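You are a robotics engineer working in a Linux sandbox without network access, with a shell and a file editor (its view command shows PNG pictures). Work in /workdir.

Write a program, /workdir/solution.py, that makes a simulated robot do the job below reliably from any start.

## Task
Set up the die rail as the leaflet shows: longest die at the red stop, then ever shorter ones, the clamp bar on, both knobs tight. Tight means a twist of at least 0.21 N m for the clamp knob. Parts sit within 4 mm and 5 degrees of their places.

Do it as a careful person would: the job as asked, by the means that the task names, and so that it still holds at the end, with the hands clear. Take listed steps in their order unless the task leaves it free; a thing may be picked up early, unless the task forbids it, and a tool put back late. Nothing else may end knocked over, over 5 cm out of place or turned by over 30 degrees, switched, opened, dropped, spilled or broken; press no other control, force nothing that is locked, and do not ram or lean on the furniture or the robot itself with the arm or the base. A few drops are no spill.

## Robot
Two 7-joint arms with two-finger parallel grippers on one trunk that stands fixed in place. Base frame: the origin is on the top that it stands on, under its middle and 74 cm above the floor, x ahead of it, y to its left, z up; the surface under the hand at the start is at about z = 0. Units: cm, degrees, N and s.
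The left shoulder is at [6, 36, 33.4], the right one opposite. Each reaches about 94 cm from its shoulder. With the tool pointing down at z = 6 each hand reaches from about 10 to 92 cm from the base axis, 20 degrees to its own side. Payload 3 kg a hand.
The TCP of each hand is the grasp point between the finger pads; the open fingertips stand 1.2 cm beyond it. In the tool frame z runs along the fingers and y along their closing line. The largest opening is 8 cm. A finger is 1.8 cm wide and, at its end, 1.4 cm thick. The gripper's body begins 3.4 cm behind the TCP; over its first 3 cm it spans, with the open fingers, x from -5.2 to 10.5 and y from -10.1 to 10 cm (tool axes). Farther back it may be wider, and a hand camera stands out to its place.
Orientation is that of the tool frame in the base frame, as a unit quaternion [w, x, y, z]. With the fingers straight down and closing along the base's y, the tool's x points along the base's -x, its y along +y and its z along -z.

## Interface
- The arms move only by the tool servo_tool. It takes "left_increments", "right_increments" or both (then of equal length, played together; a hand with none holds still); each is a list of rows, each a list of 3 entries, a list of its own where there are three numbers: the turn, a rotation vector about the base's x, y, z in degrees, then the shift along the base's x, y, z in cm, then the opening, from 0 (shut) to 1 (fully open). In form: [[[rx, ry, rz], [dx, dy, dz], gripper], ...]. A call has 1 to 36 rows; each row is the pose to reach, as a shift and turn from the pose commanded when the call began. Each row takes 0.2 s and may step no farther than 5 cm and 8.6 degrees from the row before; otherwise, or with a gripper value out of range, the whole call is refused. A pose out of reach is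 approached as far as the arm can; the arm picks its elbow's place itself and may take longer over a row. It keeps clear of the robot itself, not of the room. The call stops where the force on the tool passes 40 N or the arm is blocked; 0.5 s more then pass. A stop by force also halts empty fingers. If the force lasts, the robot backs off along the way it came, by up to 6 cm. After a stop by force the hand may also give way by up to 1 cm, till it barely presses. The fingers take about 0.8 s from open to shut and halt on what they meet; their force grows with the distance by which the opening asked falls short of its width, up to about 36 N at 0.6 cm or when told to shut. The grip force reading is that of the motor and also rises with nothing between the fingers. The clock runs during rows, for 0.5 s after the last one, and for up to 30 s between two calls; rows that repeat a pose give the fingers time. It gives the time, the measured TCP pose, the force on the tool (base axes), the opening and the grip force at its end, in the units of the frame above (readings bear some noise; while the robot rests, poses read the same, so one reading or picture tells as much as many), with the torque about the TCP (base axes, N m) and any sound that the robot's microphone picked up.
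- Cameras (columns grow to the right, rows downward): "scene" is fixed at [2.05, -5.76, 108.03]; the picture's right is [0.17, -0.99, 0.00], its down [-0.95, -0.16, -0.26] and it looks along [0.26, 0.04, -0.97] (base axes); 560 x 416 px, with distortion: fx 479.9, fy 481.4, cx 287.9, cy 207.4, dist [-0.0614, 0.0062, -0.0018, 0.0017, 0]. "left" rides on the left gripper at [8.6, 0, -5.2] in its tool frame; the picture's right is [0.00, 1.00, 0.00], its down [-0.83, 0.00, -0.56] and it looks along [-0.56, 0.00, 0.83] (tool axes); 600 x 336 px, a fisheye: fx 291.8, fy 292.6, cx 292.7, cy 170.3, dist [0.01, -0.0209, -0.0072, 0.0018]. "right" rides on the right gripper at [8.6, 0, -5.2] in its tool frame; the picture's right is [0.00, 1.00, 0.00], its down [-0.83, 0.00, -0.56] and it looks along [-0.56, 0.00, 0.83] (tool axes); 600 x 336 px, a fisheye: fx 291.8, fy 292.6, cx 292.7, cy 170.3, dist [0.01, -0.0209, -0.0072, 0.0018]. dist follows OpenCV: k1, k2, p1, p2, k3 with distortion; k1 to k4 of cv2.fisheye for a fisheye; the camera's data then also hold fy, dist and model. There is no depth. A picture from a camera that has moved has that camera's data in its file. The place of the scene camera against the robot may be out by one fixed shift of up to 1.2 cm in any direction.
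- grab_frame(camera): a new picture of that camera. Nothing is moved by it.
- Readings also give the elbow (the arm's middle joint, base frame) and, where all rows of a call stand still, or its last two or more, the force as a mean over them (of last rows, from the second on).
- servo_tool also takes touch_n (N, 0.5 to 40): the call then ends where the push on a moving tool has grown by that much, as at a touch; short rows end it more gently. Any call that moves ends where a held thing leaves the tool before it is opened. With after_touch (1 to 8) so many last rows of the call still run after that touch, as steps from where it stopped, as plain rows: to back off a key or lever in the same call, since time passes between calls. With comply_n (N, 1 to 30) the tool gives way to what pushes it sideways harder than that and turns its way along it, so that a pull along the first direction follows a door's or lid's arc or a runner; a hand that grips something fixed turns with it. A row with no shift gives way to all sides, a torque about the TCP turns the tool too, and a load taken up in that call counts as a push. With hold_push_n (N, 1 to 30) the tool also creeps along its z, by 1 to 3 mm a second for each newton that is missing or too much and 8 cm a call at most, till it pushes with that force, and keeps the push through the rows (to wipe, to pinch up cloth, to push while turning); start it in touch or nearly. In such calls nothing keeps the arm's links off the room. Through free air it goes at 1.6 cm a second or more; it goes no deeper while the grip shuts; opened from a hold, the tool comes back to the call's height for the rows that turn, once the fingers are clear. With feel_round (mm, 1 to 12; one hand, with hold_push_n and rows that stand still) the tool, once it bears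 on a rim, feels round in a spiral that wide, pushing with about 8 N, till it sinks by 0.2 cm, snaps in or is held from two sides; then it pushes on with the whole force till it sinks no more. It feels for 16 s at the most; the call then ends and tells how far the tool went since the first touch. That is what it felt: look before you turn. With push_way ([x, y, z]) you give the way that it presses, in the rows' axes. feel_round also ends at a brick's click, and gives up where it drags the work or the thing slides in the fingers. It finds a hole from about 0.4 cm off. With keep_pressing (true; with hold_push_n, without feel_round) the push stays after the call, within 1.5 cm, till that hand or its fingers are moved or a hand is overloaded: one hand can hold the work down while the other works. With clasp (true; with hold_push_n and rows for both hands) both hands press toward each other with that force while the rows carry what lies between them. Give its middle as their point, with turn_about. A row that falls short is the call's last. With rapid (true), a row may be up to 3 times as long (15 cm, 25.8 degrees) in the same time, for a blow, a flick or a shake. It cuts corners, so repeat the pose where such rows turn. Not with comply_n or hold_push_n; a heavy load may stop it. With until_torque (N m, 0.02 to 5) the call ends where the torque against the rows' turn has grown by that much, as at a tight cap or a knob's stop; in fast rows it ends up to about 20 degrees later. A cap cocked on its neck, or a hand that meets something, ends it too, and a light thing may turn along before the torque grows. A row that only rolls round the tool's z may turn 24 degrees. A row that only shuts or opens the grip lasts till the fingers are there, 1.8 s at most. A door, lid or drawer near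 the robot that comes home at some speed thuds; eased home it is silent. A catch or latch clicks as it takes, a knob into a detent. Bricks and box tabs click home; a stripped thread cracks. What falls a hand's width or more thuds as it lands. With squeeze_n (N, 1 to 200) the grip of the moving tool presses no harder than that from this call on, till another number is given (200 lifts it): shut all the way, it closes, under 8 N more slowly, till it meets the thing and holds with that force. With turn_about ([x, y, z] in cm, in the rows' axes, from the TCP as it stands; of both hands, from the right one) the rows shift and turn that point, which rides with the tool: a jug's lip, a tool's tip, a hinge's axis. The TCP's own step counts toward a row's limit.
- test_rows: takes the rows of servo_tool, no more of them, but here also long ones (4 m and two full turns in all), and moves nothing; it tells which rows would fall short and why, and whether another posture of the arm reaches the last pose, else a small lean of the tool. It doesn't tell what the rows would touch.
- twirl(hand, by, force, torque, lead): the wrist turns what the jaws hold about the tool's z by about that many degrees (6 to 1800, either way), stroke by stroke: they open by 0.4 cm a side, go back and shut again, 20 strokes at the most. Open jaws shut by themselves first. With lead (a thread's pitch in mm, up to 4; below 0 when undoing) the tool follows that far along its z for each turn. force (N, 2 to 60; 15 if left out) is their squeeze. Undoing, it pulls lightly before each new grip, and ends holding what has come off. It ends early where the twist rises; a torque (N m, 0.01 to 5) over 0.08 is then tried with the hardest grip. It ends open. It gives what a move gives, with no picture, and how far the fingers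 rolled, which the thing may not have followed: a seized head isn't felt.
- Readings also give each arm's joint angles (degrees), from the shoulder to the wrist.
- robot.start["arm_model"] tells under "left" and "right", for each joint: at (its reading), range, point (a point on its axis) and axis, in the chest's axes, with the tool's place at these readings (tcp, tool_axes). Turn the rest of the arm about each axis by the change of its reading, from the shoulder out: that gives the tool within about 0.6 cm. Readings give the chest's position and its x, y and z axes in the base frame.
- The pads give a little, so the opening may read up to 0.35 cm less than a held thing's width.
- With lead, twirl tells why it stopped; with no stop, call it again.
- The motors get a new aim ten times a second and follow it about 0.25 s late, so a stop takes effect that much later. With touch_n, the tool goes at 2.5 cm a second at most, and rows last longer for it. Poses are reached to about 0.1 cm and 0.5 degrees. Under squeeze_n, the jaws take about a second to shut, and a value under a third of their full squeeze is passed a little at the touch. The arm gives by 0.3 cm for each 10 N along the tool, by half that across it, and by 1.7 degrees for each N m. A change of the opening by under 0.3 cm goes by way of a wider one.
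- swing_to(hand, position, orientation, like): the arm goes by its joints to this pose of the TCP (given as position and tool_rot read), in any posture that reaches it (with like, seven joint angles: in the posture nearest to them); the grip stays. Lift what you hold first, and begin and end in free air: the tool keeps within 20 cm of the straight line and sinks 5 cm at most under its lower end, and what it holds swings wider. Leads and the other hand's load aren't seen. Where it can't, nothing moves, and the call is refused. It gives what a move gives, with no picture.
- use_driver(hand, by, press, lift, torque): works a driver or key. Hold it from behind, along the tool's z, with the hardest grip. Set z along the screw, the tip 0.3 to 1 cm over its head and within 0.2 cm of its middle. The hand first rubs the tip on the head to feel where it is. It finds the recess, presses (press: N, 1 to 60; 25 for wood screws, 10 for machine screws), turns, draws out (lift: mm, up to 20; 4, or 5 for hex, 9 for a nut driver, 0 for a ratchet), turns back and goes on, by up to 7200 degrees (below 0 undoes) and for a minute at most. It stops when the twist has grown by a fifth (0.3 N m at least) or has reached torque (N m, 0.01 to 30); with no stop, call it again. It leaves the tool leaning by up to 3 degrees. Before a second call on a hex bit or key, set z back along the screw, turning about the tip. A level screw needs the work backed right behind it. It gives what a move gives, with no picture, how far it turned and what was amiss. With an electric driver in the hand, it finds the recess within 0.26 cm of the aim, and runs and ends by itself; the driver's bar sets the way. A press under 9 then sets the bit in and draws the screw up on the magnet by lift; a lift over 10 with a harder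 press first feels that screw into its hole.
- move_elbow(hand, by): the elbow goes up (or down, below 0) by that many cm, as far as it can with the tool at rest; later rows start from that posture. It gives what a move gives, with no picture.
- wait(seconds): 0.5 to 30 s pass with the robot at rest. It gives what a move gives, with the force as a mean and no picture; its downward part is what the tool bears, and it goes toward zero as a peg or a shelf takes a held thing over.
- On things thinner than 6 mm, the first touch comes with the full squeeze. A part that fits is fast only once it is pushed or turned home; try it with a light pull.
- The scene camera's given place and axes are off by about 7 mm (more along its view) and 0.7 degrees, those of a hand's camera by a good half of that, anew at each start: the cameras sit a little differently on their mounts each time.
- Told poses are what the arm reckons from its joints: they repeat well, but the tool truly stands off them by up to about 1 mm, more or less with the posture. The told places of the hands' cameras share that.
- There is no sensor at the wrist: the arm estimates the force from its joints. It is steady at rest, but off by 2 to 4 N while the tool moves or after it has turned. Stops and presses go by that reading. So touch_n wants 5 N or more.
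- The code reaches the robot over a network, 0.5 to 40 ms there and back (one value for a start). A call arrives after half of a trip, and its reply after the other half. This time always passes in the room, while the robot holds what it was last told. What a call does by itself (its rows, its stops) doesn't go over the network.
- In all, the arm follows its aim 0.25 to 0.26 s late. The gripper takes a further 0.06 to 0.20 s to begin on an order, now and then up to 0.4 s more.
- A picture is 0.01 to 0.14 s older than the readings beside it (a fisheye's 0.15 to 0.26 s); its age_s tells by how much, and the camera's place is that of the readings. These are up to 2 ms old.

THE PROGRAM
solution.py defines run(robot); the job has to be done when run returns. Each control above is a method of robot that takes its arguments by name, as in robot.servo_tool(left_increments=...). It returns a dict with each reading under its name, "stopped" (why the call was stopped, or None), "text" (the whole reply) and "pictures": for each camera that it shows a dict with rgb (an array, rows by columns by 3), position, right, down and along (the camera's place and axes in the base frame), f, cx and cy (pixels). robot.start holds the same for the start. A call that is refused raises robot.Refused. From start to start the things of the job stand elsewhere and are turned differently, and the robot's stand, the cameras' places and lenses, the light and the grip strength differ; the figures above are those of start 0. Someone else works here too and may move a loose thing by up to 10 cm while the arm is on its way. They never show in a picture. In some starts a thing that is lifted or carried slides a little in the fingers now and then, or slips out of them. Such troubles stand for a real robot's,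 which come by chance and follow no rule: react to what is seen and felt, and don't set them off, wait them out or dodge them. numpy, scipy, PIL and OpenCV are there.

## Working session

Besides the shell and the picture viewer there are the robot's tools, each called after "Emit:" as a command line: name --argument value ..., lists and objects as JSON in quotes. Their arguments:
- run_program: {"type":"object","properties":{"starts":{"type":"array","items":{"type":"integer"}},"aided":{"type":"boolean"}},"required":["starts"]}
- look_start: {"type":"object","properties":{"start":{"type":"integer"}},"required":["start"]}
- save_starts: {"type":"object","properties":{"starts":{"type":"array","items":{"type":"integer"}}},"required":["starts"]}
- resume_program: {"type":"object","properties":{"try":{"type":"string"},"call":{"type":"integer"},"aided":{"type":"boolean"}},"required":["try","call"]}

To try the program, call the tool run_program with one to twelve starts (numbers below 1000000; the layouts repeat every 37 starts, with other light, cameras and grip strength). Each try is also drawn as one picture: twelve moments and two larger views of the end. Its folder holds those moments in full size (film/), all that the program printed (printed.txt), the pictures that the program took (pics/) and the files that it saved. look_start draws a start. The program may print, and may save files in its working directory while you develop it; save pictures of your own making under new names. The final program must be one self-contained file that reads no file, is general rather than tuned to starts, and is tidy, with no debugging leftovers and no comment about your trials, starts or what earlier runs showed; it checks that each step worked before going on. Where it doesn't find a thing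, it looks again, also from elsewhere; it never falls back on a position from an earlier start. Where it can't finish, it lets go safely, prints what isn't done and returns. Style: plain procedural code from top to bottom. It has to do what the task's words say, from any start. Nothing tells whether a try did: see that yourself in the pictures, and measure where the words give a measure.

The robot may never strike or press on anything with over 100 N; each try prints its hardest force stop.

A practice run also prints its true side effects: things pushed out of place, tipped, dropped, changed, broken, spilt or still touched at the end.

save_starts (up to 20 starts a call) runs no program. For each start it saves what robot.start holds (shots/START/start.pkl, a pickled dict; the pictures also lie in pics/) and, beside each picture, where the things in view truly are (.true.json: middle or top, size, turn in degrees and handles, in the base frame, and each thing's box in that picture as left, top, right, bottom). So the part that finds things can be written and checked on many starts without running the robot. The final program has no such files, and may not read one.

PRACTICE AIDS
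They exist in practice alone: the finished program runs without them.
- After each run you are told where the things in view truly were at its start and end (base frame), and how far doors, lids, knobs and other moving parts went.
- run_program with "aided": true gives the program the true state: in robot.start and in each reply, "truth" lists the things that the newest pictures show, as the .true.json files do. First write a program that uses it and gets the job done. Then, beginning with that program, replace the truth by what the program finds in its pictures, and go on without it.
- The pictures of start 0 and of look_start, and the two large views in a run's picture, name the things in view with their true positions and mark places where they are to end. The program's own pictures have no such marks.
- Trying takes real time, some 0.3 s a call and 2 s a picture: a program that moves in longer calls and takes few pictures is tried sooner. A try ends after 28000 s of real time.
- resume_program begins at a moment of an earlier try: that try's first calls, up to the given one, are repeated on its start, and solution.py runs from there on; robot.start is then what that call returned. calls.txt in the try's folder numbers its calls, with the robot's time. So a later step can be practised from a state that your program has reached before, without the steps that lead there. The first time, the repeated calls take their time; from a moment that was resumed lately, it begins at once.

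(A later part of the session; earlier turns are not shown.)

```bash
cd /workdir; cat src/p3_see.py src/p4_find.py
```

```text
# ---------------------------------------------------------------- pictures

CAMERA = shift(8.6, 0, -5.2) @ turn("y", -34)
CORNERS = np.array(list(itertools.product((0, 1), repeat=3)), bool)


def camera_pose(view):
    return view["told"] @ nudge(state["mount"][view["hand"]])


def project(view, points, camera=None):
    """Pixels of points in a fisheye picture."""
    camera = camera_pose(view) if camera is None else camera
    local = (np.asarray(points) - camera[:3, 3]) @ camera[:3, :3]
    radius = np.hypot(local[..., 0], local[..., 1]) + 1e-12
    angle = np.arctan2(radius, local[..., 2])
    bent = angle * np.polyval(view["lens"], np.minimum(angle ** 2, 1.6))
    return local[..., :2] * (bent / radius)[..., None] * view["focal"] + view["middle"]


def pixel_rays(view):
    """The direction of each pixel in the base frame, and its angle from the camera's axis."""
    rows, columns = view["rgb"].shape[:2]
    flat = (np.stack(np.meshgrid(np.arange(columns), np.arange(rows)), -1) - view["middle"]) / view["focal"]
    bent = norm(flat, axis=2) + 1e-9
    table = np.linspace(0, 1.4, 200)
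    angle = np.interp(bent, table * np.polyval(view["lens"], table ** 2), table)
    rays = np.dstack([flat * (np.sin(angle) / bent)[..., None], np.cos(angle)])
    return rays @ camera_pose(view)[:3, :3].T, angle


def pieces(box_list, longest=4.0):
    """Corners of boxes, cut so short that a fisheye hardly bends them."""
    cut = []
    for low, high in np.asarray(box_list, float):
        axes = [np.linspace(a, b, max(1, round((b - a) / longest - 0.3)) + 1) for a, b in zip(low, high)]
        for spans in itertools.product(*[list(zip(axis, axis[1:])) for axis in axes]):
            cut.append(np.where(CORNERS, np.array(spans)[:, 1], np.array(spans)[:, 0]))
    return np.array(cut)


def paint(mask, pixels):
    for part in np.round(pixels * 16).astype(np.int32):
        cv2.fillConvexPoly(mask, cv2.convexHull(part), 1, shift=4)
    return mask


def grown(mask, pixels):
    disc = cv2.getStructuringElement(cv2.MORPH_ELLIPSE, (2 * abs(pixels) + 1,) * 2)
    return (cv2.dilate if pixels > 0 else cv2.erode)(mask.astype(np.uint8), disc) > 0


def outline(view, corners):
    """The pixels that convex pieces cover."""
    camera = camera_pose(view)
    ahead = ((corners - camera[:3, 3]) @ camera[:3, 2] > 0).all(1)
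    return paint(np.zeros(view["rgb"].shape[:2], np.uint8), project(view, corners[ahead])) > 0


def silhouette(view, things):
    mask = np.zeros(view["rgb"].shape[:2], bool)
    for thing in things:
        mask |= outline(view, carry(thing["pose"], pieces(boxes(thing))))
    return mask


def read_picture(hand, picture):
    """A picture with its camera and, per pixel, what its colour says and whether the robot is in the way."""
    axes = np.array([picture["right"], picture["down"], picture["along"]]).T
    view = {"hand": hand, "rgb": picture["rgb"].astype(np.float32), "tool": pose_of(hand),
            "told": frame(Rotation.from_matrix(axes).as_matrix(), picture["position"]),
            "focal": np.array([picture["f"], picture["fy"]]), "middle": np.array([picture["cx"], picture["cy"]]),
            "lens": np.append(np.asarray(picture["dist"])[::-1], 1)}
    rays, angle = pixel_rays(view)
    eye = camera_pose(view)[:3, 3]
    hidden = outline(view, pieces(ROBOT_BOXES, 8))
    for arm, balls in ((hand, LOWER_BALLS), (OTHER[hand], np.arange(len(BALLS)))):
        for middle, radius in zip(ball_places(arm, joints_of(arm))[balls] - eye, BALL_RADIUS[balls] + 0.6):
            hidden |= rays @ middle > np.sqrt(max(middle @ middle - radius ** 2, 1))
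    finger = pieces(FINGER_BOXES) + (0, opening_of(hand) / 2, 0)
    own = np.concatenate([finger, finger * (1, -1, 1), pieces([((-2, -10, -4.5), (2, 10, -3.3))], 2)])
    own = outline(view, carry(view["tool"], own))
    view["open"] = ~hidden & ~grown(own, 4 if state["calibrated"] else 14) & (angle < 1.0)

    red, green, blue = np.moveaxis(cv2.GaussianBlur(view["rgb"], (0, 0), 0.7), 2, 0)
    blueness = (blue - red) / (blue + red + 6)
    usable = view["open"] & (rays[..., 2] < -0.2) & (red + green + blue > 60)
    level = np.percentile(blueness[usable], 80) if usable.sum() > 500 else 0.2
    table = usable & (np.abs(blueness - level) < 0.06)
    if table.any():
        level = np.median(blueness[table])
    light = red + green + blue
    view["solid"] = np.clip((level - blueness - 0.05) / 0.06, 0, 1)
    view["light"] = light / (np.median(light[table]) if table.any() else 250)
    plain = (view["open"] * (1 - view["solid"])).astype(np.float32)
    around = cv2.blur(plain * light, (61, 61)) / (cv2.blur(plain, (61, 61)) + 1e-3)
    view["bare"] = plain * np.clip((light / (around + 1) - 0.75) / 0.2, 0, 1)
    tones = cv2.GaussianBlur(np.log(view["rgb"] + 25), (0, 0), 0.7) @ ((0.33, -0.8), (0.33, 0), (0.33, 0.8))
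    down, right = np.gradient(tones, axis=(0, 1))
    power = (right ** 2 + down ** 2).sum(2) + 0.025 ** 2
    view["grain"] = ((right ** 2 - down ** 2).sum(2) / power, 2 * (right * down).sum(2) / power)
    view["red"] = np.clip(((red - green) / (red + green + 12) - 0.2) / 0.15, 0, 1)
    view["yellow"] = np.clip(((green - blue) / (green + blue + 12) - 0.14) / 0.1, 0, 1)
    return view


def take_view(hand):
    order("wait", seconds=0.5)
    order("grab_frame", camera=hand)
    return read_picture(hand, state["now"]["pictures"][hand])


def sample(view, image, points):
    """Values of an image at the pixels of points; not a number where they are not seen."""
    pixels = np.round(project(view, points)).astype(int)
    rows, columns = np.clip(pixels[..., 1], 0, len(image) - 1), np.clip(pixels[..., 0], 0, image.shape[1] - 1)
    seen = (rows == pixels[..., 1]) & (columns == pixels[..., 0]) & view["open"][rows, columns]
    return np.where(seen, image[rows, columns], np.nan)


# ---------------------------------------------------------------- fitting edges

DIE_PROFILE = [(0.55, 0), (0.64, 0.25), (0.64, 1.2), (1.5, 1.2), (1.5, 2), (0.8, 2), (0.8, 5.2), (0.5, 5.2)]


def ring(radius, z, count, x=0.0, y=0.0):
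    points = np.array([(x + radius * np.cos(a), y + radius * np.sin(a), z)
                       for a in np.linspace(0, 2 * np.pi, count + 1)])
    return list(zip(points, points[1:]))


def box_edges(box):
    corners = np.where(CORNERS, box[1], box[0])
    return [(corners[i], corners[j]) for i, j in itertools.combinations(range(8), 2) if i ^ j in (1, 2, 4)]


def edges(thing):
    """The sharp edges of a thing in its own frame, as pairs of ends."""
    kind, parts = thing["kind"], boxes(thing)
    if kind == "die":
        half = thing["length"] / 2
        profile = DIE_PROFILE + [(0, 4.72)] + [(-y, z) for y, z in DIE_PROFILE[::-1]]
        lines = [((-half, y, z), (half, y, z)) for y, z in profile if z != 0.25]
        lines += [((x, *a), (x, *b)) for a, b in zip(profile, profile[1:] + profile[:1]) for x in (-half, half)]
    elif kind == "rail":
        lines = [line for box in parts[2:5] for line in box_edges(box)]
        lines += [line for line in box_edges(((-4.45, -19, 0), (2.24, 19, RAIL_TOP))) if line[1][2] > 0]
        lines += [((x, -12.5, RAIL_TOP), (x, 12.5, RAIL_TOP)) for x in (-0.65, 0.65)]
    elif kind == "bar":
        lines = box_edges(parts[0]) + ring(0.45, 1, 10, y=STUD_Y) + ring(0.45, 1, 10, y=-STUD_Y)
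    elif kind == "knob":
        lines = ring(KNOB_CAP, KNOB_HEIGHT + 0.02, 18) + ring(1.55, KNOB_HEIGHT, 6) + ring(1.55, 1.15, 6)
        lines += [(a, a - (0, 0, 1.25)) for a, _ in ring(1.55, KNOB_HEIGHT, 6)]
    else:
        lines = [line for box in parts[:2] for line in box_edges(box) if line[1][2] > 0]
    return np.array(lines, float)


def sight_boxes(thing):
    """Boxes that lie within a thing, to tell what it hides."""
    parts = boxes(thing)
    if thing["kind"] == "die":
        half = thing["length"] / 2
        parts[0, :, 1], parts[2, 1, 2] = (-0.55, 0.55), 4.72
        walls = [((-half, y - 0.15, 4), (half, y + 0.15, DIE_HEIGHT)) for y in (-0.65, 0.65)]
        parts = np.concatenate([parts, walls, [((-half, -0.64, 0.25), (half, 0.64, 1.3))]])
    elif thing["kind"] == "knob":
        parts = np.array([((-1.08, -1.08, 1.15), (1.08, 1.08, KNOB_HEIGHT)),
                          ((-0.77, -1.33, 1.15), (0.77, 1.33, KNOB_HEIGHT)), parts[1]])
    return parts


def hidden_by(thing, points, eye, margin):
    """Which points lie behind a thing, seen from the eye."""
    back = inv(thing["pose"])
    points, eye = carry(back, points), carry(back, eye)
    hidden = np.zeros(len(points), bool)
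    towards = eye - points + 1e-9
    for low, high in sight_boxes(thing):
        first, second = (low - margin - points) / towards, (high + margin - points) / towards
        enter, leave = np.minimum(first, second).max(1), np.maximum(first, second).min(1)
        hidden |= (enter < leave) & (leave > 0) & (enter < 1)
    return hidden


def edge_points(thing, index, share):
    lines = edges(thing)[index]
    return lines[:, 0] + share[:, None] * (lines[:, 1] - lines[:, 0])


def visible_edges(view, thing, others, farthest):
    """Points on the edges of a thing that a picture shows: the edge, the share along it, pixel and direction."""
    lines = edges(thing)
    eye = camera_pose(view)[:3, 3]
    spacing = np.clip(norm(thing["pose"][:3, 3] - eye) / 100, 0.1, 0.4)
    counts = np.maximum(1, norm(lines[:, 1] - lines[:, 0], axis=1) / spacing).astype(int)
    index = np.repeat(np.arange(len(lines)), counts)
    share = np.concatenate([(np.arange(count) + 0.5) / count for count in counts])
    points = carry(thing["pose"], edge_points(thing, index, share))
    along = (lines[index, 1] - lines[index, 0]) @ thing["pose"][:3, :3].T
    pixels = project(view, points)
    tangent = project(view, points + 0.01 * along / norm(along, axis=1)[:, None]) - pixels
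    keep = ~hidden_by(thing, points, eye, -0.02) & (norm(points - eye, axis=1) < farthest)
    keep &= ~np.isnan(sample(view, view["solid"], points)) & (norm(tangent, axis=1) > 0.02)
    for other in others:
        keep &= ~hidden_by(other, points, eye, 0.1)
    tangent /= norm(tangent, axis=1)[:, None]
    kept = np.flatnonzero(keep)
    pairs = kept[cKDTree(pixels[kept]).query_pairs(2.5, output_type="ndarray")]
    crowded = (index[pairs[:, 0]] != index[pairs[:, 1]]) & (np.abs((tangent[pairs].prod(1)).sum(1)) > 0.95)
    keep[pairs[crowded & (norm(np.diff(points[pairs], axis=1)[:, 0], axis=1) > 1.3 * spacing)]] = False
    return index[keep], share[keep], pixels[keep], tangent[keep]


def edge_agreement(views, thing, others):
    """For each visible point on the edges of a thing: 1 where the picture has an edge that way, -1 across it."""
    found = [np.zeros(0)]
    for view in views:
        _, _, pixels, tangent = visible_edges(view, thing, others, 60)
        straight, slanting = (map_coordinates(image, pixels[:, ::-1].T, order=1) for image in view["grain"])
        found.append(straight * (tangent[:, 1] ** 2 - tangent[:, 0] ** 2) - 2 * slanting * tangent.prod(1))
    return np.concatenate(found)


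def match_edges(view, thing, others, search, farthest):
    """For points on the visible edges of a thing: where the picture shows the edge, and its normal."""
    index, share, pixels, tangent = visible_edges(view, thing, others, farthest)
    normal = tangent[:, ::-1] * (1, -1)
    steps = np.arange(-search - 1.5, search + 1.6, 0.5)
    spots = pixels[:, None, None] + steps[:, None, None] * normal[:, None, None]
    spots = spots + np.array([-1, 0, 1])[:, None] * tangent[:, None, None]
    rgb = np.stack([map_coordinates(view["rgb"][..., i], spots[..., ::-1].reshape(-1, 2).T, order=1, mode="nearest")
                    .reshape(spots.shape[:3]).mean(2) for i in range(3)], -1)
    slope = 2 * gaussian_filter1d(rgb @ ((0.5, -1.2), (0.5, 0), (0.5, 1.2)), 1.3, axis=1, order=1)
    strength = norm(slope, axis=2)
    peak = (strength > np.roll(strength, 1, 1)) & (strength >= np.roll(strength, -1, 1)) & (strength > 3.5)
    merit = np.where(peak & (np.abs(steps) <= search), np.sqrt(strength) * np.exp(-(steps / search) ** 2), 0)
    best = np.clip(merit.argmax(1), 1, len(steps) - 2)
    before, top, after = (strength[np.arange(len(best)), best + i] for i in (-1, 0, 1))
    offset = steps[best] + 0.25 * (before - after) / (before - 2 * top + after - 1e-9)
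    found = merit.max(1, initial=0) > 0
    return index[found], share[found], (pixels + offset[:, None] * normal)[found], normal[found], len(found)


def solve(misses, start, spread, scale):
    """Robust least squares with a prior; misses() gives pixel errors for the values."""
    values = start.copy()
    errors = misses(values)
    slopes = np.stack([(misses(values + 1e-3 * unit) - errors) / 1e-3 for unit in np.eye(len(values))], 1)
    for _ in range(5):
        now = errors + slopes @ (values - start)
        weights = 1 / (1 + (now / scale) ** 2)
        normal = slopes.T @ (weights[:, None] * slopes) + np.diag(2 / spread ** 2)
        values = values - np.linalg.solve(normal, slopes.T @ (weights * now) + 2 * values / spread ** 2)
    return values


def fit_edges(views, thing, moved, spread, searches=(6, 4, 3, 2, 2), others=(), farthest=60):
    """Fit moved(thing, values) to the pictures; returns it and the share of its edges that were met."""
    spread = np.array(spread, float)
    values = np.zeros(len(spread))
    for search in searches:
        matches = [(view, match_edges(view, moved(thing, values), others, search, farthest)) for view in views]

        def misses(values):
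            trial = moved(thing, values)
            return np.concatenate([
                ((project(view, carry(trial["pose"], edge_points(trial, index, share))) - pixels) * normal).sum(1)
                for view, (index, share, pixels, normal, _) in matches])

        values = solve(misses, values, spread, max(0.7, search / 3))
    wanted = sum(match[4] for _, match in matches)
    return moved(thing, values), (np.abs(misses(values)) < 1).sum() / max(wanted, 30)


def slid(thing, values):
    """A thing moved on the table by x, y and a turn; a fourth value lengthens a die."""
    middle = centre(thing)
    pose = shift(*(middle + (*values[:2], 0))) @ turn("z", values[2]) @ shift(*-middle) @ thing["pose"]
    if len(values) < 4:
        return {**thing, "pose": pose}
    rise = abs(pose[2, 0]) * values[3] / 2
    return {**thing, "pose": shift(z=rise) @ pose, "length": thing["length"] + values[3]}


def centre(thing):
    parts = boxes(thing)
    return carry(thing["pose"], (parts[:, 0].min(0) + parts[:, 1].max(0)) / 2)


def calibrate(views, rail, others):
    """Fit the rail and how each camera sits on its hand to pictures from many sides."""
    spread = np.array([3, 3, 5] + 2 * ([0.15] * 3 + [0.15] * 3))
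    values = np.concatenate([np.zeros(3), state["mount"]["left"], state["mount"]["right"]])

    def adopt(values):
        state["mount"] = {"left": values[3:9], "right": values[9:]}
        return slid(rail, values[:3])

    for search in (7, 6, 5, 4, 3, 2, 2):
        matches = [(view, match_edges(view, adopt(values), others, search, 55)) for view in views]
        matches = [(view, edge_points(rail, index, share), pixels, normal)
                   for view, (index, share, pixels, normal, _) in matches]

        def misses(values):
            pose = adopt(values)["pose"]
            return np.concatenate([((project(view, carry(pose, points)) - pixels) * normal).sum(1)
                                   for view, points, pixels, normal in matches])

        values = solve(misses, values, spread, max(0.8, search / 3))
    error = np.median(np.abs(misses(values)))
    return adopt(values), error


# ---------------------------------------------------------------- finding things by their silhouettes

GRID = np.stack(np.meshgrid(np.arange(6, 72, 0.5), np.arange(-90, 90, 0.5), [0], indexing="ij"), -1)[:, :, 0]
RESTS = {"foot": np.eye(4), "side": turn("x", 102.3), "end": turn("y", 90)}


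def votes(views, images, height):
    """For each spot of the table, at a height: the mean of the images there, and how many show it."""
    seen = np.array([sample(view, image, GRID + (0, 0, height)) for view, image in zip(views, images)])
    count = (~np.isnan(seen)).sum(0)
    return (np.nansum(seen, 0) / np.maximum(count, 1)).astype(np.float32), count


def peaks(score, least, apart, most):
    """The best spots of a map over the table."""
    score, found = score.copy(), []
    while len(found) < most and score.max() > least:
        found.append(GRID.reshape(-1, 3)[score.argmax()])
        score[norm(GRID - found[-1], axis=2) < apart] = -np.inf
    return found


def gains(views, images, corners):
    """For many trial shapes: the sum of the images within their silhouettes."""
    total = np.zeros(len(corners))
    for view, image in zip(views, images):
        pixels = project(view, corners)
        low = np.maximum(np.floor(pixels.min((0, 1, 2))).astype(int) - 1, 0)
        high = np.ceil(pixels.max((0, 1, 2))).astype(int) + 2
        patch = image[low[1]:max(high[1], 0), low[0]:max(high[0], 0)].astype(np.float32)
        if not patch.any():
            continue
        zoom = 2 if patch.size < 12000 else 1
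        patch = cv2.resize(patch, None, fx=zoom, fy=zoom) / zoom ** 2
        for i, trial in enumerate((pixels - low + 0.5) * zoom - 0.5):
            mask = paint(np.zeros(patch.shape, np.uint8), trial)
            total[i] += cv2.mean(patch, mask)[0] * cv2.countNonZero(mask)
    return total


def climb(views, images, build, starts, spread, tops=1, rounds=12):
    """Search for the values for which build(values) covers most of the images; returns it and that gain."""
    shapes = {}

    def corners(values):
        thing = build(values)
        if thing["kind"] == "die":
            parts = boxes(thing)
            return carry(thing["pose"], np.where(CORNERS, parts[:, 1:], parts[:, :1]))
        if not shapes:
            shapes["long"] = pieces(boxes(thing)[:4], 9)
        return carry(thing["pose"], shapes["long"])

    def scores(trials):
        return gains(views, images, np.array([corners(values) for values in trials]))

    starts = np.array(starts, float)
    results = []
    for values in starts[np.argsort(-scores(starts))[:tops]]:
        for size in np.geomspace(1, 0.08, rounds):
            steps = state["random"].normal(0, size, (7, len(values))) * spread
            trials = np.vstack([values, values + steps, values - steps])
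            score = scores(trials)
            values = trials[score.argmax()]
        results.append((score.max(), values))
    gain, values = max(results, key=lambda result: result[0])
    return build(values), gain


def filled(views, images, thing):
    """The mean of the images within the silhouette of a thing."""
    values = np.concatenate([image[silhouette(view, [thing]) & view["open"]] for view, image in zip(views, images)])
    return values.mean() if len(values) > 30 else -1


def standing(kind, values):
    return {"kind": kind, "pose": shift(*values[:2]) @ turn("z", values[2])}


def resting_die(rest, values, floor=0.0):
    """A die in one of its ways to rest, from x, y, its turn and its length."""
    die = {"kind": "die", "length": float(np.clip(values[3], 1.3, 7.3)), "rest": rest, "pose": RESTS[rest]}
    parts = boxes(die)
    lowest = carry(die["pose"], np.where(CORNERS, parts[:, 1:], parts[:, :1]))[..., 2].min()
    middle = centre(die)
    die["pose"] = (shift(*values[:2], floor - lowest) @ turn("z", values[2])
                   @ shift(-middle[0], -middle[1]) @ die["pose"])
    return die


def slotted_die(host, values):
    """A die in the slot of the rail or of a holder, from its place along it and its length."""
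    height = SEAT_Z if host["kind"] == "rail" else 1.0
    return {"kind": "die", "length": float(np.clip(values[1], 1.3, 7.3)), "rest": "foot", "slot": host["kind"],
            "pose": host["pose"] @ shift(0, np.clip(values[0], -12, 12), height) @ turn("z", 90)}


def find_table(views):
    """For each spot of the grid: how far it lies within the table top."""
    solid, count = votes(views, [view["solid"] for view in views], 0)
    blue = grown(grown((solid < 0.3) & (count > 0), -2), 2)
    hull = cv2.convexHull(np.argwhere(blue)[:, ::-1].astype(np.int32))
    top = cv2.fillConvexPoly(np.zeros(blue.shape, np.uint8), hull, 1)
    return 0.5 * cv2.distanceTransform(np.pad(top, 1), cv2.DIST_L2, 5)[1:-1, 1:-1]


def on_table(points, margin):
    cells = np.clip(np.round((points[..., :2] - GRID[0, 0, :2]) / 0.5).astype(int), 0, np.array(GRID.shape[:2]) - 1)
    return state["table"][cells[..., 0], cells[..., 1]] > margin


def unexplained(view, things):
    """The pixels whose rays end on the table and meet none of the things."""
    rays, _ = pixel_rays(view)
    eye = camera_pose(view)[:3, 3]
    ground = eye[:2] - rays[..., :2] * eye[2] / np.minimum(rays[..., 2:], -1e-3)
    free = view["open"] & on_table(ground, 1.2) & ~grown(silhouette(view, things), 1)
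    for thing in things:
        if thing["kind"] == "leaflet":
            prop = carry(thing["pose"] @ turn("y", -LEAFLET_LEAN), pieces([((4, -22, 0), (21, 22, 7)),
                                                                           ((11, -22, 0), (21, 22, 26))], 9))
            free &= ~outline(view, prop) & ~grown(silhouette(view, [thing]), 5)
    return free


def find_rail(views):
    images = [np.where(view["open"], 2 * view["solid"] * (1 - view["yellow"]) - 1, 0) for view in views]
    red, _ = votes(views, [view["red"] for view in views], STOP_TOP - 0.2)
    best = (None, 0)
    for spot in peaks(cv2.blur(red, (3, 3)), 0.25, 3, 5):
        starts = [(*(spot[:2] - spin(2, angle)[:2, :2] @ (0.7, 13.5)), angle) for angle in range(-40, 41, 8)]
        found = climb(views, images, lambda values: standing("rail", values), starts, (0.5, 0.7, 3), rounds=8)
        stop = carry(found[0]["pose"], (0.7, 13.5, 0))
        if found[1] > best[1] and norm(stop - spot) < 2 and filled(views, images, found[0]) > 0.6:
            best = found
    return best[0]


def find_leaflet(views, known):
    def build(values):
        leaflet = standing("leaflet", values)
        return {**leaflet, "pose": leaflet["pose"] @ turn("y", LEAFLET_LEAN)}

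    images = [np.where(view["open"] & ~silhouette(view, known),
                       np.where(view["light"] > 1.1, view["solid"], 0.3 * view["solid"]) * 2 - 1, 0) for view in views]
    starts = [(x, y, 0) for x in range(44, 66, 5) for y in range(-45, 46, 9)]
    leaflet, _ = climb(views, images, build, starts, (2, 3, 6), rounds=16)
    return leaflet if filled(views, images, leaflet) > 0.2 else None


def find_bar(views, known):
    images = [np.where(view["open"] & ~silhouette(view, known), 2 * view["yellow"] - 1, 0) for view in views]
    heights = (BAR_THICKNESS, RAIL_TOP + 1.3, RIB_TOP + 1, STUD_TOP + 1, SEAT_Z + DIE_HEIGHT + 1)
    best = (None, 0)
    for height in heights:
        yellow, count = votes(views, images, height)
        spots = GRID[grown((yellow > 0.2) & (count > 0), -1)][:, :2]
        if len(spots) < 60:
            continue
        start = (*spots.mean(0), heading(np.linalg.eigh(np.cov(spots.T))[1][:, 0]))

        def build(values):
            pose = shift(*values[:2], height - BAR_THICKNESS) @ turn("z", wrap(values[2], 180))
            return {"kind": "bar", "pose": pose}

        found = climb(views, images, build, [start], (0.4, 1, 1), rounds=10)
        if found[1] > best[1]:
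            best = found
    return best[0] if best[0] and filled(views, images, best[0]) > 0.4 else None


def find_knobs(views, known):
    free = [view["open"] & ~grown(silhouette(view, known), 1) for view in views]
    red, _ = votes(views, [np.where(mask, view["red"], np.nan) for view, mask in zip(views, free)], KNOB_HEIGHT)
    knobs = []
    for spot in peaks(cv2.blur(red, (3, 3)), 0.45, 2.5, 2):
        fits = [fit_edges(views, standing("knob", (*spot[:2], angle)), slid, (1, 1, 30), (3, 2, 2), known)
                for angle in (0, 20, 40)]
        knobs.append(max(fits, key=lambda fit: fit[1])[0])
    return knobs


def find_holders(views, known):
    holders = []
    while len(holders) < 3:
        images = [np.where(unexplained(view, known + holders),
                           view["solid"] * np.where(view["light"] < 0.8, 2, 1.3) - 1, np.nan) for view in views]
        dark, _ = votes(views, images, 2)
        images = [np.nan_to_num(image) for image in images]
        spots = peaks(cv2.blur(dark, (9, 9)), 0.2, 6, 3)
        starts = [(*(spot[:2] + spin(2, angle)[:2, 1] * along), angle)
                  for spot in spots for angle in range(-90, 90, 12) for along in (-6, 0, 6)]
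        if not starts:
            break
        holder, _ = climb(views, images, lambda values: standing("holder", values), starts, (1, 2, 5), 2, 14)
        if filled(views, images, holder) < 0.45:
            break
        holders.append(fit_edges(views, holder, slid, (0.3, 0.3, 1), (2, 2), known)[0])
    return holders


def die_evidence(view, known):
    """Per pixel: how much better a die explains it than what is known so far."""
    image = np.where(unexplained(view, known), 1.3 * view["solid"] - 0.3, 0)
    rest = grown(silhouette(view, [thing for thing in known if thing["kind"] != "holder"]), 1)
    for holder in [thing for thing in known if thing["kind"] == "holder"]:
        mask = grown(silhouette(view, [holder]), -1) & view["open"] & ~rest
        if mask.sum() > 100:
            lighter = view["light"] / np.percentile(view["light"][mask], 55)
            image[mask] = np.clip((lighter[mask] - 1.3) * 2.5, -0.2, 1)
    return image - 0.5 * view["bare"] - 0.5 * cv2.erode(view["bare"], np.ones((3, 3)))


def nearest_views(views, point, count):
    seeing = [view for view in views if not np.isnan(sample(view, view["solid"], point))]
    return sorted(seeing, key=lambda view: norm(camera_pose(view)[:3, 3] - point))[:count]


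def find_dies(views, known, most):
    """Dies on the table and in slots, the plainest first; their lengths are as measured."""
    dies, searched = [], {}
    while len(dies) < most:
        for view in views:
            view["evidence"] = die_evidence(view, known + dies)
        maps = [votes(views, [view["evidence"] for view in views], height) for height in (0.8, 1.7, 3, 4.4, 5.6)]
        score = np.max([cv2.blur(mean * count, (2, 2)) for mean, count in maps], 0)
        for spot in peaks(np.where(state["table"] > 0, score, 0), 1.2, 3.5, most + 3 - len(dies)):
            if not any(norm(spot - old) < 2 for old in searched):
                searched[tuple(spot)] = die_at(nearest_views(views, spot + (0, 0, 3), 7), spot, known + dies)
        options = [found for found in searched.values() if found]
        if not options:
            break
        dies.append(max(options, key=lambda found: found[1])[0])
        searched = {spot: found for spot, found in searched.items() if norm(spot - centre(dies[-1])) > 9}
    for die in dies:
        others = around(die, known + dies)
        die.update(fit_die_edges(nearest_views(views, centre(die), 6), die, others, (3, 2, 2, 2)))
    return dies


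def around(thing, things):
    """The others that stand near enough to hide some of a thing."""
    return [other for other in things
            if other is not thing and box_gaps(centre(thing), obstacles([other], [])).min() < 12]


def fit_die_edges(views, die, others, searches=(3, 2, 2)):
    return fit_edges(views, die, slid, (0.3, 0.3, 0.3 if "slot" in die else 10, 0.3), searches, others)[0]


def die_at(views, spot, known):
    """The die that best explains the pictures about a spot, and how well; None if there is none."""
    if len(views) < 2:
        return None
    weights = [min(norm(camera_pose(view)[:3, 3] - spot) / 40, 1) ** 2 for view in views]
    images = [view["evidence"] * weight for view, weight in zip(views, weights)]
    options = []
    for rest, sizes in itertools.product(RESTS, ((1.6, 2.2, 3), (4, 5.5, 7))):
        starts = [(*(spot[:2] + spin(2, angle)[:2, :2] @ off), angle, length)
                  for length in sizes for off in ((0, 0), (0, 1), (0, -1), (length / 4, 0), (-length / 4, 0))
                  for angle in range(0, 180 if rest == "foot" else 360, 30)]
        options.append(climb(views, images, lambda values: resting_die(rest, values), starts, (0.7, 0.7, 14, 0.6)))
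    solid = obstacles(known)
    options = [(die, gain) for die, gain in options
               if cloud_gap(carry(die["pose"], box_surface(boxes(die), 1)), solid) > -0.4]
    for host in [thing for thing in known if thing["kind"] in ("holder", "rail")]:
        across, along, _ = carry(inv(host["pose"]), spot)
        if abs(across) < 3 and abs(along) < 14:
            starts = [(along + off, length) for off in range(-3, 4) for length in DIE_LENGTHS]
            options.append(climb(views, images, lambda values: slotted_die(host, values), starts, (0.5, 0.5), 2))
    least = max([150] + [0.6 * gain for _, gain in options])
    best = (0, None)
    for rough in [die for die, gain in options if gain > least]:
        others = around(rough, known)
        turns = range(0, 180, 20) if rough["rest"] == "foot" and rough["length"] < 4.5 else (0, 12, -12, 180)
        for angle in [0] if "slot" in rough else turns:
            die = fit_die_edges(views[:5], slid(rough, (0, 0, angle)), others)
            agreement = edge_agreement(views[:5], die, others)
            gain = gains(views, images, carry(die["pose"], pieces(boxes(die), 50))[None])[0]
            if len(agreement) > 40 and agreement.mean() > 0.25 and gain > least:
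                merit = agreement.mean() ** 2 * np.sqrt(gain)
                best = max(best, (merit, die), key=lambda option: option[0])
    return best[::-1] if best[1] else None
```

```bash
cd /workdir; cat src/p5_look.py src/p6_choose.py
```

```text
# ---------------------------------------------------------------- looking

SURVEY = ((20, 0, 12), (42, 17, -10), (22, 34, 10), (42, 51, -10), (22, 64, 10))


def viewpoint(point, distance, yaw, lean):
    """The tool's pose when its camera looks at a point; at a lean of -34 the fingers point straight down."""
    return shift(*point) @ turn("z", yaw) @ turn("y", lean) @ shift(z=distance) @ DOWN @ inv(CAMERA)


def views_from(hands, poses):
    """A picture from the handiest of some poses, in a list that is empty if none can be reached."""
    solid = obstacles(state["things"])
    options = [(*best_posture(hand, [pose], solid), hand) for pose in poses for hand in hands
               if hand_gap(pose, state["grip"][hand], solid) > 3.5]
    for posture, cost, hand in sorted(options, key=lambda option: option[1])[:3]:
        if posture is not None:
            try:
                park(OTHER[hand])
                swing(hand, posture)
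            except Setback:
                continue
            return [take_view(hand)]
    return []


def survey():
    """Pictures of the whole table; after a setback they are taken from other places."""
    views = []
    for hand, side in (("left", 1), ("right", -1)):
        for x, y, lean in SURVEY:
            dx, dy = state["random"].uniform(-5, 5, 2) * min(state["setbacks"], 1)
            views += views_from([hand], [shift(x + dx, y * side + dy, height) @ turn("y", -lean) @ DOWN @ inv(CAMERA)
                                         for height in (42, 46)][:1])
    return views


def close_views(point, yaws, hands=HANDS, distance=24):
    views = []
    for yaw in yaws:
        views += views_from(hands, [viewpoint(point, distance, yaw + off, lean)
                                    for off in (0, -20, 20) for lean in (-34, -17)])
    return views


def measure_rail(views):
    """Find the rail and the leaflet, and calibrate both cameras on the rail; returns the added pictures."""
    rail = find_rail(views)
    if rail is None:
        raise Setback("the rail is not to be seen")
    rail, _ = calibrate(views, rail, [])
    leaflet = find_leaflet(views, [rail])
    state["things"] = [rail] + ([leaflet] if leaflet else [])
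    close = []
    for hand, side in (("right", -1), ("left", 1)):
        point = carry(rail["pose"], (-1, 12 * side, RAIL_TOP))
        for yaw, lean, distance in ((90, -34, 19), (0, 0, 21), (-90, -34, 19)):
            close += views_from([hand], [viewpoint(point, distance + more, yaw, lean) for more in (0, 3)][:1])
    rail, error = calibrate(views + close, rail, [])
    if error > 0.6 or len(close) < 4:
        raise Setback("the pictures of the rail do not agree")
    state["things"][0] = state["rail"] = rail
    state["calibrated"] = True
    return close


def take_stock():
    """Look over the table and find everything that is not yet fitted."""
    views = survey()
    state["table"] = find_table(views)
    if not state["calibrated"]:
        views += measure_rail(views)
    known = [thing for thing in state["things"] if thing["kind"] in ("rail", "leaflet") or thing.get("fitted")]
    fitted = [thing["kind"] for thing in known]
    if "bar" not in fitted:
        known += [bar] if (bar := find_bar(views, known)) else []
    known += find_knobs(views, known)[:2 - fitted.count("knob")]
    state["things"] = known = known + find_holders(views, known)
    for holder in [thing for thing in known if thing["kind"] == "holder"]:
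        views += views_from(HANDS, [viewpoint(centre(holder), 33, heading(holder["pose"][:, 0]) + yaw, -50)
                                    for yaw in (0, 20, -20, 180, 160, 200)])
    lengths = DIE_LENGTHS[fitted.count("die"):]
    dies = sorted(find_dies(views, known, len(lengths)), key=lambda die: -die["length"])
    state["things"] = known + dies
    if len(dies) < len(lengths) or any(abs(die["length"] - length) > 0.45 for die, length in zip(dies, lengths)):
        raise Setback("not all dies are to be seen")
    for die, length in zip(dies, lengths):
        die.update(slid(die, (0, 0, 0, length - die["length"])), length=length)


def locate(thing, views):
    """Correct the place of a thing that rests from close pictures."""
    found, share = fit_edges(views, thing, slid, (1, 1, 10), (9, 6, 4, 3, 2, 2), all_but(thing))
    note("locate", thing, found, share, views)
    if share < 0.35:
        raise Setback(f"the {name(thing)} is not where it was")
    thing["pose"] = found["pose"]


def check_hold(hand, view):
    """Correct how the held thing sits in the fingers."""
    def moved(thing, values):
        return {**thing, "pose": view["tool"] @ nudge(values) @ thing["in_hand"]}

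    thing = state["held"][hand]
    found, share = fit_edges([view], thing, moved, (0.05, 0.02, 0.05, 0.05, 1, 0.05), (12, 8, 5, 3, 2, 2))
    note("hold", moved(thing, np.zeros(6)), found, share, [view])
    if share < 0.3:
        raise Setback(f"the {name(thing)} has turned in the fingers")
    thing["in_hand"] = inv(view["tool"]) @ found["pose"]


def rail_seen(view):
    """The pose of the rail as this picture shows it, which includes the arm's own error here."""
    rail = state["rail"]
    held = state["held"][view["hand"]]
    others = all_but(rail, held) + [{**held, "pose": view["tool"] @ held["in_hand"]}]
    found, share = fit_edges([view], rail, slid, (0.1, 0.1, 0.02), (4, 3, 2, 2), others, 26)
    note("rail", rail, found, share, [view])
    return found["pose"] if share > 0.3 else rail["pose"]


# ---------------------------------------------------------------- choosing grips and places

FREE_HEIGHT, LEAST_GAP, STEEPEST = 11.0, 0.55, 76
PAD_MIDDLE, PAD_HALF = 0.3, 0.9


def pad_pose(point, yaw, lean):
    """The tool with the middle of its pads at a point, leaning about its closing line."""
    return shift(*point) @ turn("z", yaw) @ turn("y", lean) @ DOWN @ shift(z=-PAD_MIDDLE)


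def grips(thing):
    """Ways to hold a thing, the best first: the tool's pose in its frame, the width there and a cost."""
    ways = []
    if thing["kind"] == "die":
        half = thing["length"] / 2
        far = 0.55 if half < 1.6 else half - 1
        for height, lean, yaw in itertools.product((3.9, 4.5), range(-110, 111, 10), (0, 180)):
            cost = (lean / 30) ** 2 + (height - 3.9)
            for along in (0, far, -far):
                ways.append((pad_pose((along, 0, height), yaw, lean), DIE_BODY, cost + abs(along)))
            for across in (0, 0.5, -0.5):
                ways.append((pad_pose((0, across, height), yaw + 90, lean), 2 * half, cost + abs(across) + half / 2))
    elif thing["kind"] == "bar":
        for along, lean, yaw in itertools.product(np.arange(-9, 9.1, 1.5), range(-30, 31, 10), (90, -90)):
            height = 0.2 + PAD_HALF * (np.cos(np.radians(lean)) + np.sin(np.radians(abs(lean))))
            ways.append((pad_pose((0, along, height), yaw, lean), BAR_WIDTH, (lean / 15) ** 2 + (along / 1.5) ** 2))
    else:
        for lean, yaw in itertools.product((0, 15, -15, 30, -30), range(0, 360, 60)):
            ways.append((pad_pose((0, 0, 1.75), yaw, lean), KNOB_FLATS, abs(lean) / 5))
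    own = obstacles([{**thing, "pose": np.eye(4)}], [])
    ways = [{"pose": pose, "width": width, "cost": cost} for pose, width, cost in ways
            if cloud_gap(carry(pose, HAND_BODY), own) > 0.4]
    return sorted(ways, key=lambda grip: grip["cost"])


def lean_of(pose):
    return np.degrees(np.arccos(np.clip(-pose[2, 2], -1, 1)))


def lowest(thing):
    return carry(thing["pose"], pieces(boxes(thing), 50))[..., 2].min()


def stance(hand, thing, grip, margins, solid):
    """How a hand comes down on a thing that rests, or comes to rest, where it is; None if it can't."""
    pose = thing["pose"] @ grip["pose"]
    if lean_of(pose) > STEEPEST or abs(pose[2, 1]) > 0.3:
        return None
    openings = [min(grip["width"] + margin, 8) for margin in margins]
    gaps = np.minimum([hand_gap(pose, opening, solid) for opening in openings], hand_gap(pose, grip["width"], solid))
    if max(gaps) < LEAST_GAP:
        return None
    choice = int(np.argmax(np.minimum(gaps, 1.2)))
    above = shift(z=FREE_HEIGHT - lowest(thing)) @ pose
    if min(hand_gap(shift(z=4) @ pose, openings[choice], solid) + 2, hand_gap(above, openings[choice], solid)) < 2.5:
        return None
    posture, cost = best_posture(hand, [above, pose], solid)
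    if posture is None:
        return None
    cost += 4 * max(0, 1.2 - gaps[choice]) + choice + state["random"].uniform(0, state["setbacks"])
    return {"hand": hand, "grip": grip, "place": thing["pose"], "opening": openings[choice],
            "posture": posture, "cost": cost}


def pick_ups(thing, ways, solid, enough=40):
    """Some ways to pick a thing up, the best first."""
    found = []
    for grip in ways:
        found += [pick for hand in HANDS if (pick := stance(hand, thing, grip, (2.6, 1.3), solid))]
        if len(found) >= enough:
            break
    return sorted(found, key=lambda pick: pick["cost"] + pick["grip"]["cost"])


def plan_to_goal(thing, goal, things):
    """The best way to take a thing straight to its goal: a pick and a put, or None."""
    solid = obstacles(things)
    ways = [grip for grip in grips(thing) if grip["width"] == goal["width"] and lean_of(grip["pose"]) <= goal["lean"]]
    best = (np.inf, None)
    for pick in pick_ups(thing, ways, solid):
        cost = pick["cost"] + pick["grip"]["cost"]
        if cost > best[0]:
            break
        for place in goal["places"]:
            put = stance(pick["hand"], {**thing, "pose": place}, pick["grip"], (1.0,), solid)
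            if put and cost + put["cost"] < best[0]:
                best = (cost + put["cost"], (pick, put))
    return best[1]


def free_spots(thing, things):
    """Spots on the table with room round them, the roomiest and handiest first."""
    spots = GRID[::8, ::8][on_table(GRID[::8, ::8], 8)]
    room = box_gaps(spots + (0, 0, 0.5), obstacles(things)).min(1)
    stretch = np.min([np.abs(norm(spots[:, :2] - SHOULDER[hand][:2], axis=1) - 44) for hand in HANDS], 0)
    cost = (stretch / 8) ** 2 + norm(spots - centre(thing), axis=1) / 15 + np.clip(11 - room, 0, None) / 2
    cost += state["random"].uniform(0, 0.5 * state["setbacks"], len(cost))
    return [spots[i] for i in np.argsort(cost) if room[i] > 5]


def plan_to_table(thing, things, useful, upright):
    """A pick and a put that take a thing, upright or as it lies, to a free spot where useful(thing) holds."""
    solid = obstacles(things)
    rest = {**thing, "pose": np.eye(4) if upright else frame(thing["pose"][:3, :3])}
    rest = shift(*(-centre(rest)[:2]), -lowest(rest)) @ rest["pose"]
    ways = [grip for grip in grips(thing) if lean_of(rest @ grip["pose"]) < STEEPEST
            and hand_gap(rest @ grip["pose"], grip["width"], obstacles([], [])) > LEAST_GAP]
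    picks = pick_ups(thing, ways, solid, 16)[:6]
    for spot in free_spots(thing, things)[:25] if picks else []:
        plans = []
        for yaw in range(0, 360, 30):
            there = {**thing, "pose": shift(*spot) @ turn("z", yaw) @ rest}
            outer = carry(there["pose"], box_surface(boxes(thing), 1.5))
            if cloud_gap(outer, solid) > 2 and on_table(outer, 3).all():
                plans += [(pick, put) for pick in picks
                          if (put := stance(pick["hand"], there, pick["grip"], (1.6,), solid))]
        plans.sort(key=lambda plan: plan[0]["cost"] + plan[0]["grip"]["cost"] + plan[1]["cost"])
        for pick, put in plans[:3]:
            if useful({**thing, "pose": put["place"]}):
                return pick, put
    return None


def plan_towards(thing, goal, things, moves=3):
    """The first of some moves that take a thing to its goal: a pick, a put and whether that is the goal."""
    stands = thing["pose"][2, 2] > 0.9
    plan = plan_to_goal(thing, goal, things) if stands else None
    if plan:
        return (*plan, True)
    if moves > 1:
        plan = plan_to_table(thing, things, lambda there: plan_towards(there, goal, things, 1), True)
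    if moves > 2 and not plan and not stands:
        plan = plan_to_table(thing, things, lambda there: plan_towards(there, goal, things, 2), False)
    return plan and (*plan, False)


def plan_next_move(thing, goal):
    """What to carry next so that a thing gets to its goal: that thing, or a loose one that is in the way."""
    move = plan_towards(thing, goal, all_but(thing))
    if move:
        return (thing, *move)
    loose = [other for other in all_but(thing) if other["kind"] in ("die", "bar", "knob") and not other.get("fitted")]
    near = sorted(loose, key=lambda other: box_gaps(centre(thing), obstacles([other], [])).min())[:3]
    for blocking in itertools.chain(*[itertools.combinations(near, count) for count in (1, 2, 3)]):
        if plan_towards(thing, goal, all_but(thing, *blocking)):
            for other in blocking:
                plan = plan_to_table(other, all_but(other), lambda there: norm(centre(there) - centre(thing)) > 18, False)
                if plan:
                    return (other, *plan, False)
    raise Setback(f"no way to take hold of the {name(thing)}")


def name(thing):
    return f"{thing['length'] * 10:.0f} mm die" if thing["kind"] == "die" else thing["kind"]
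```

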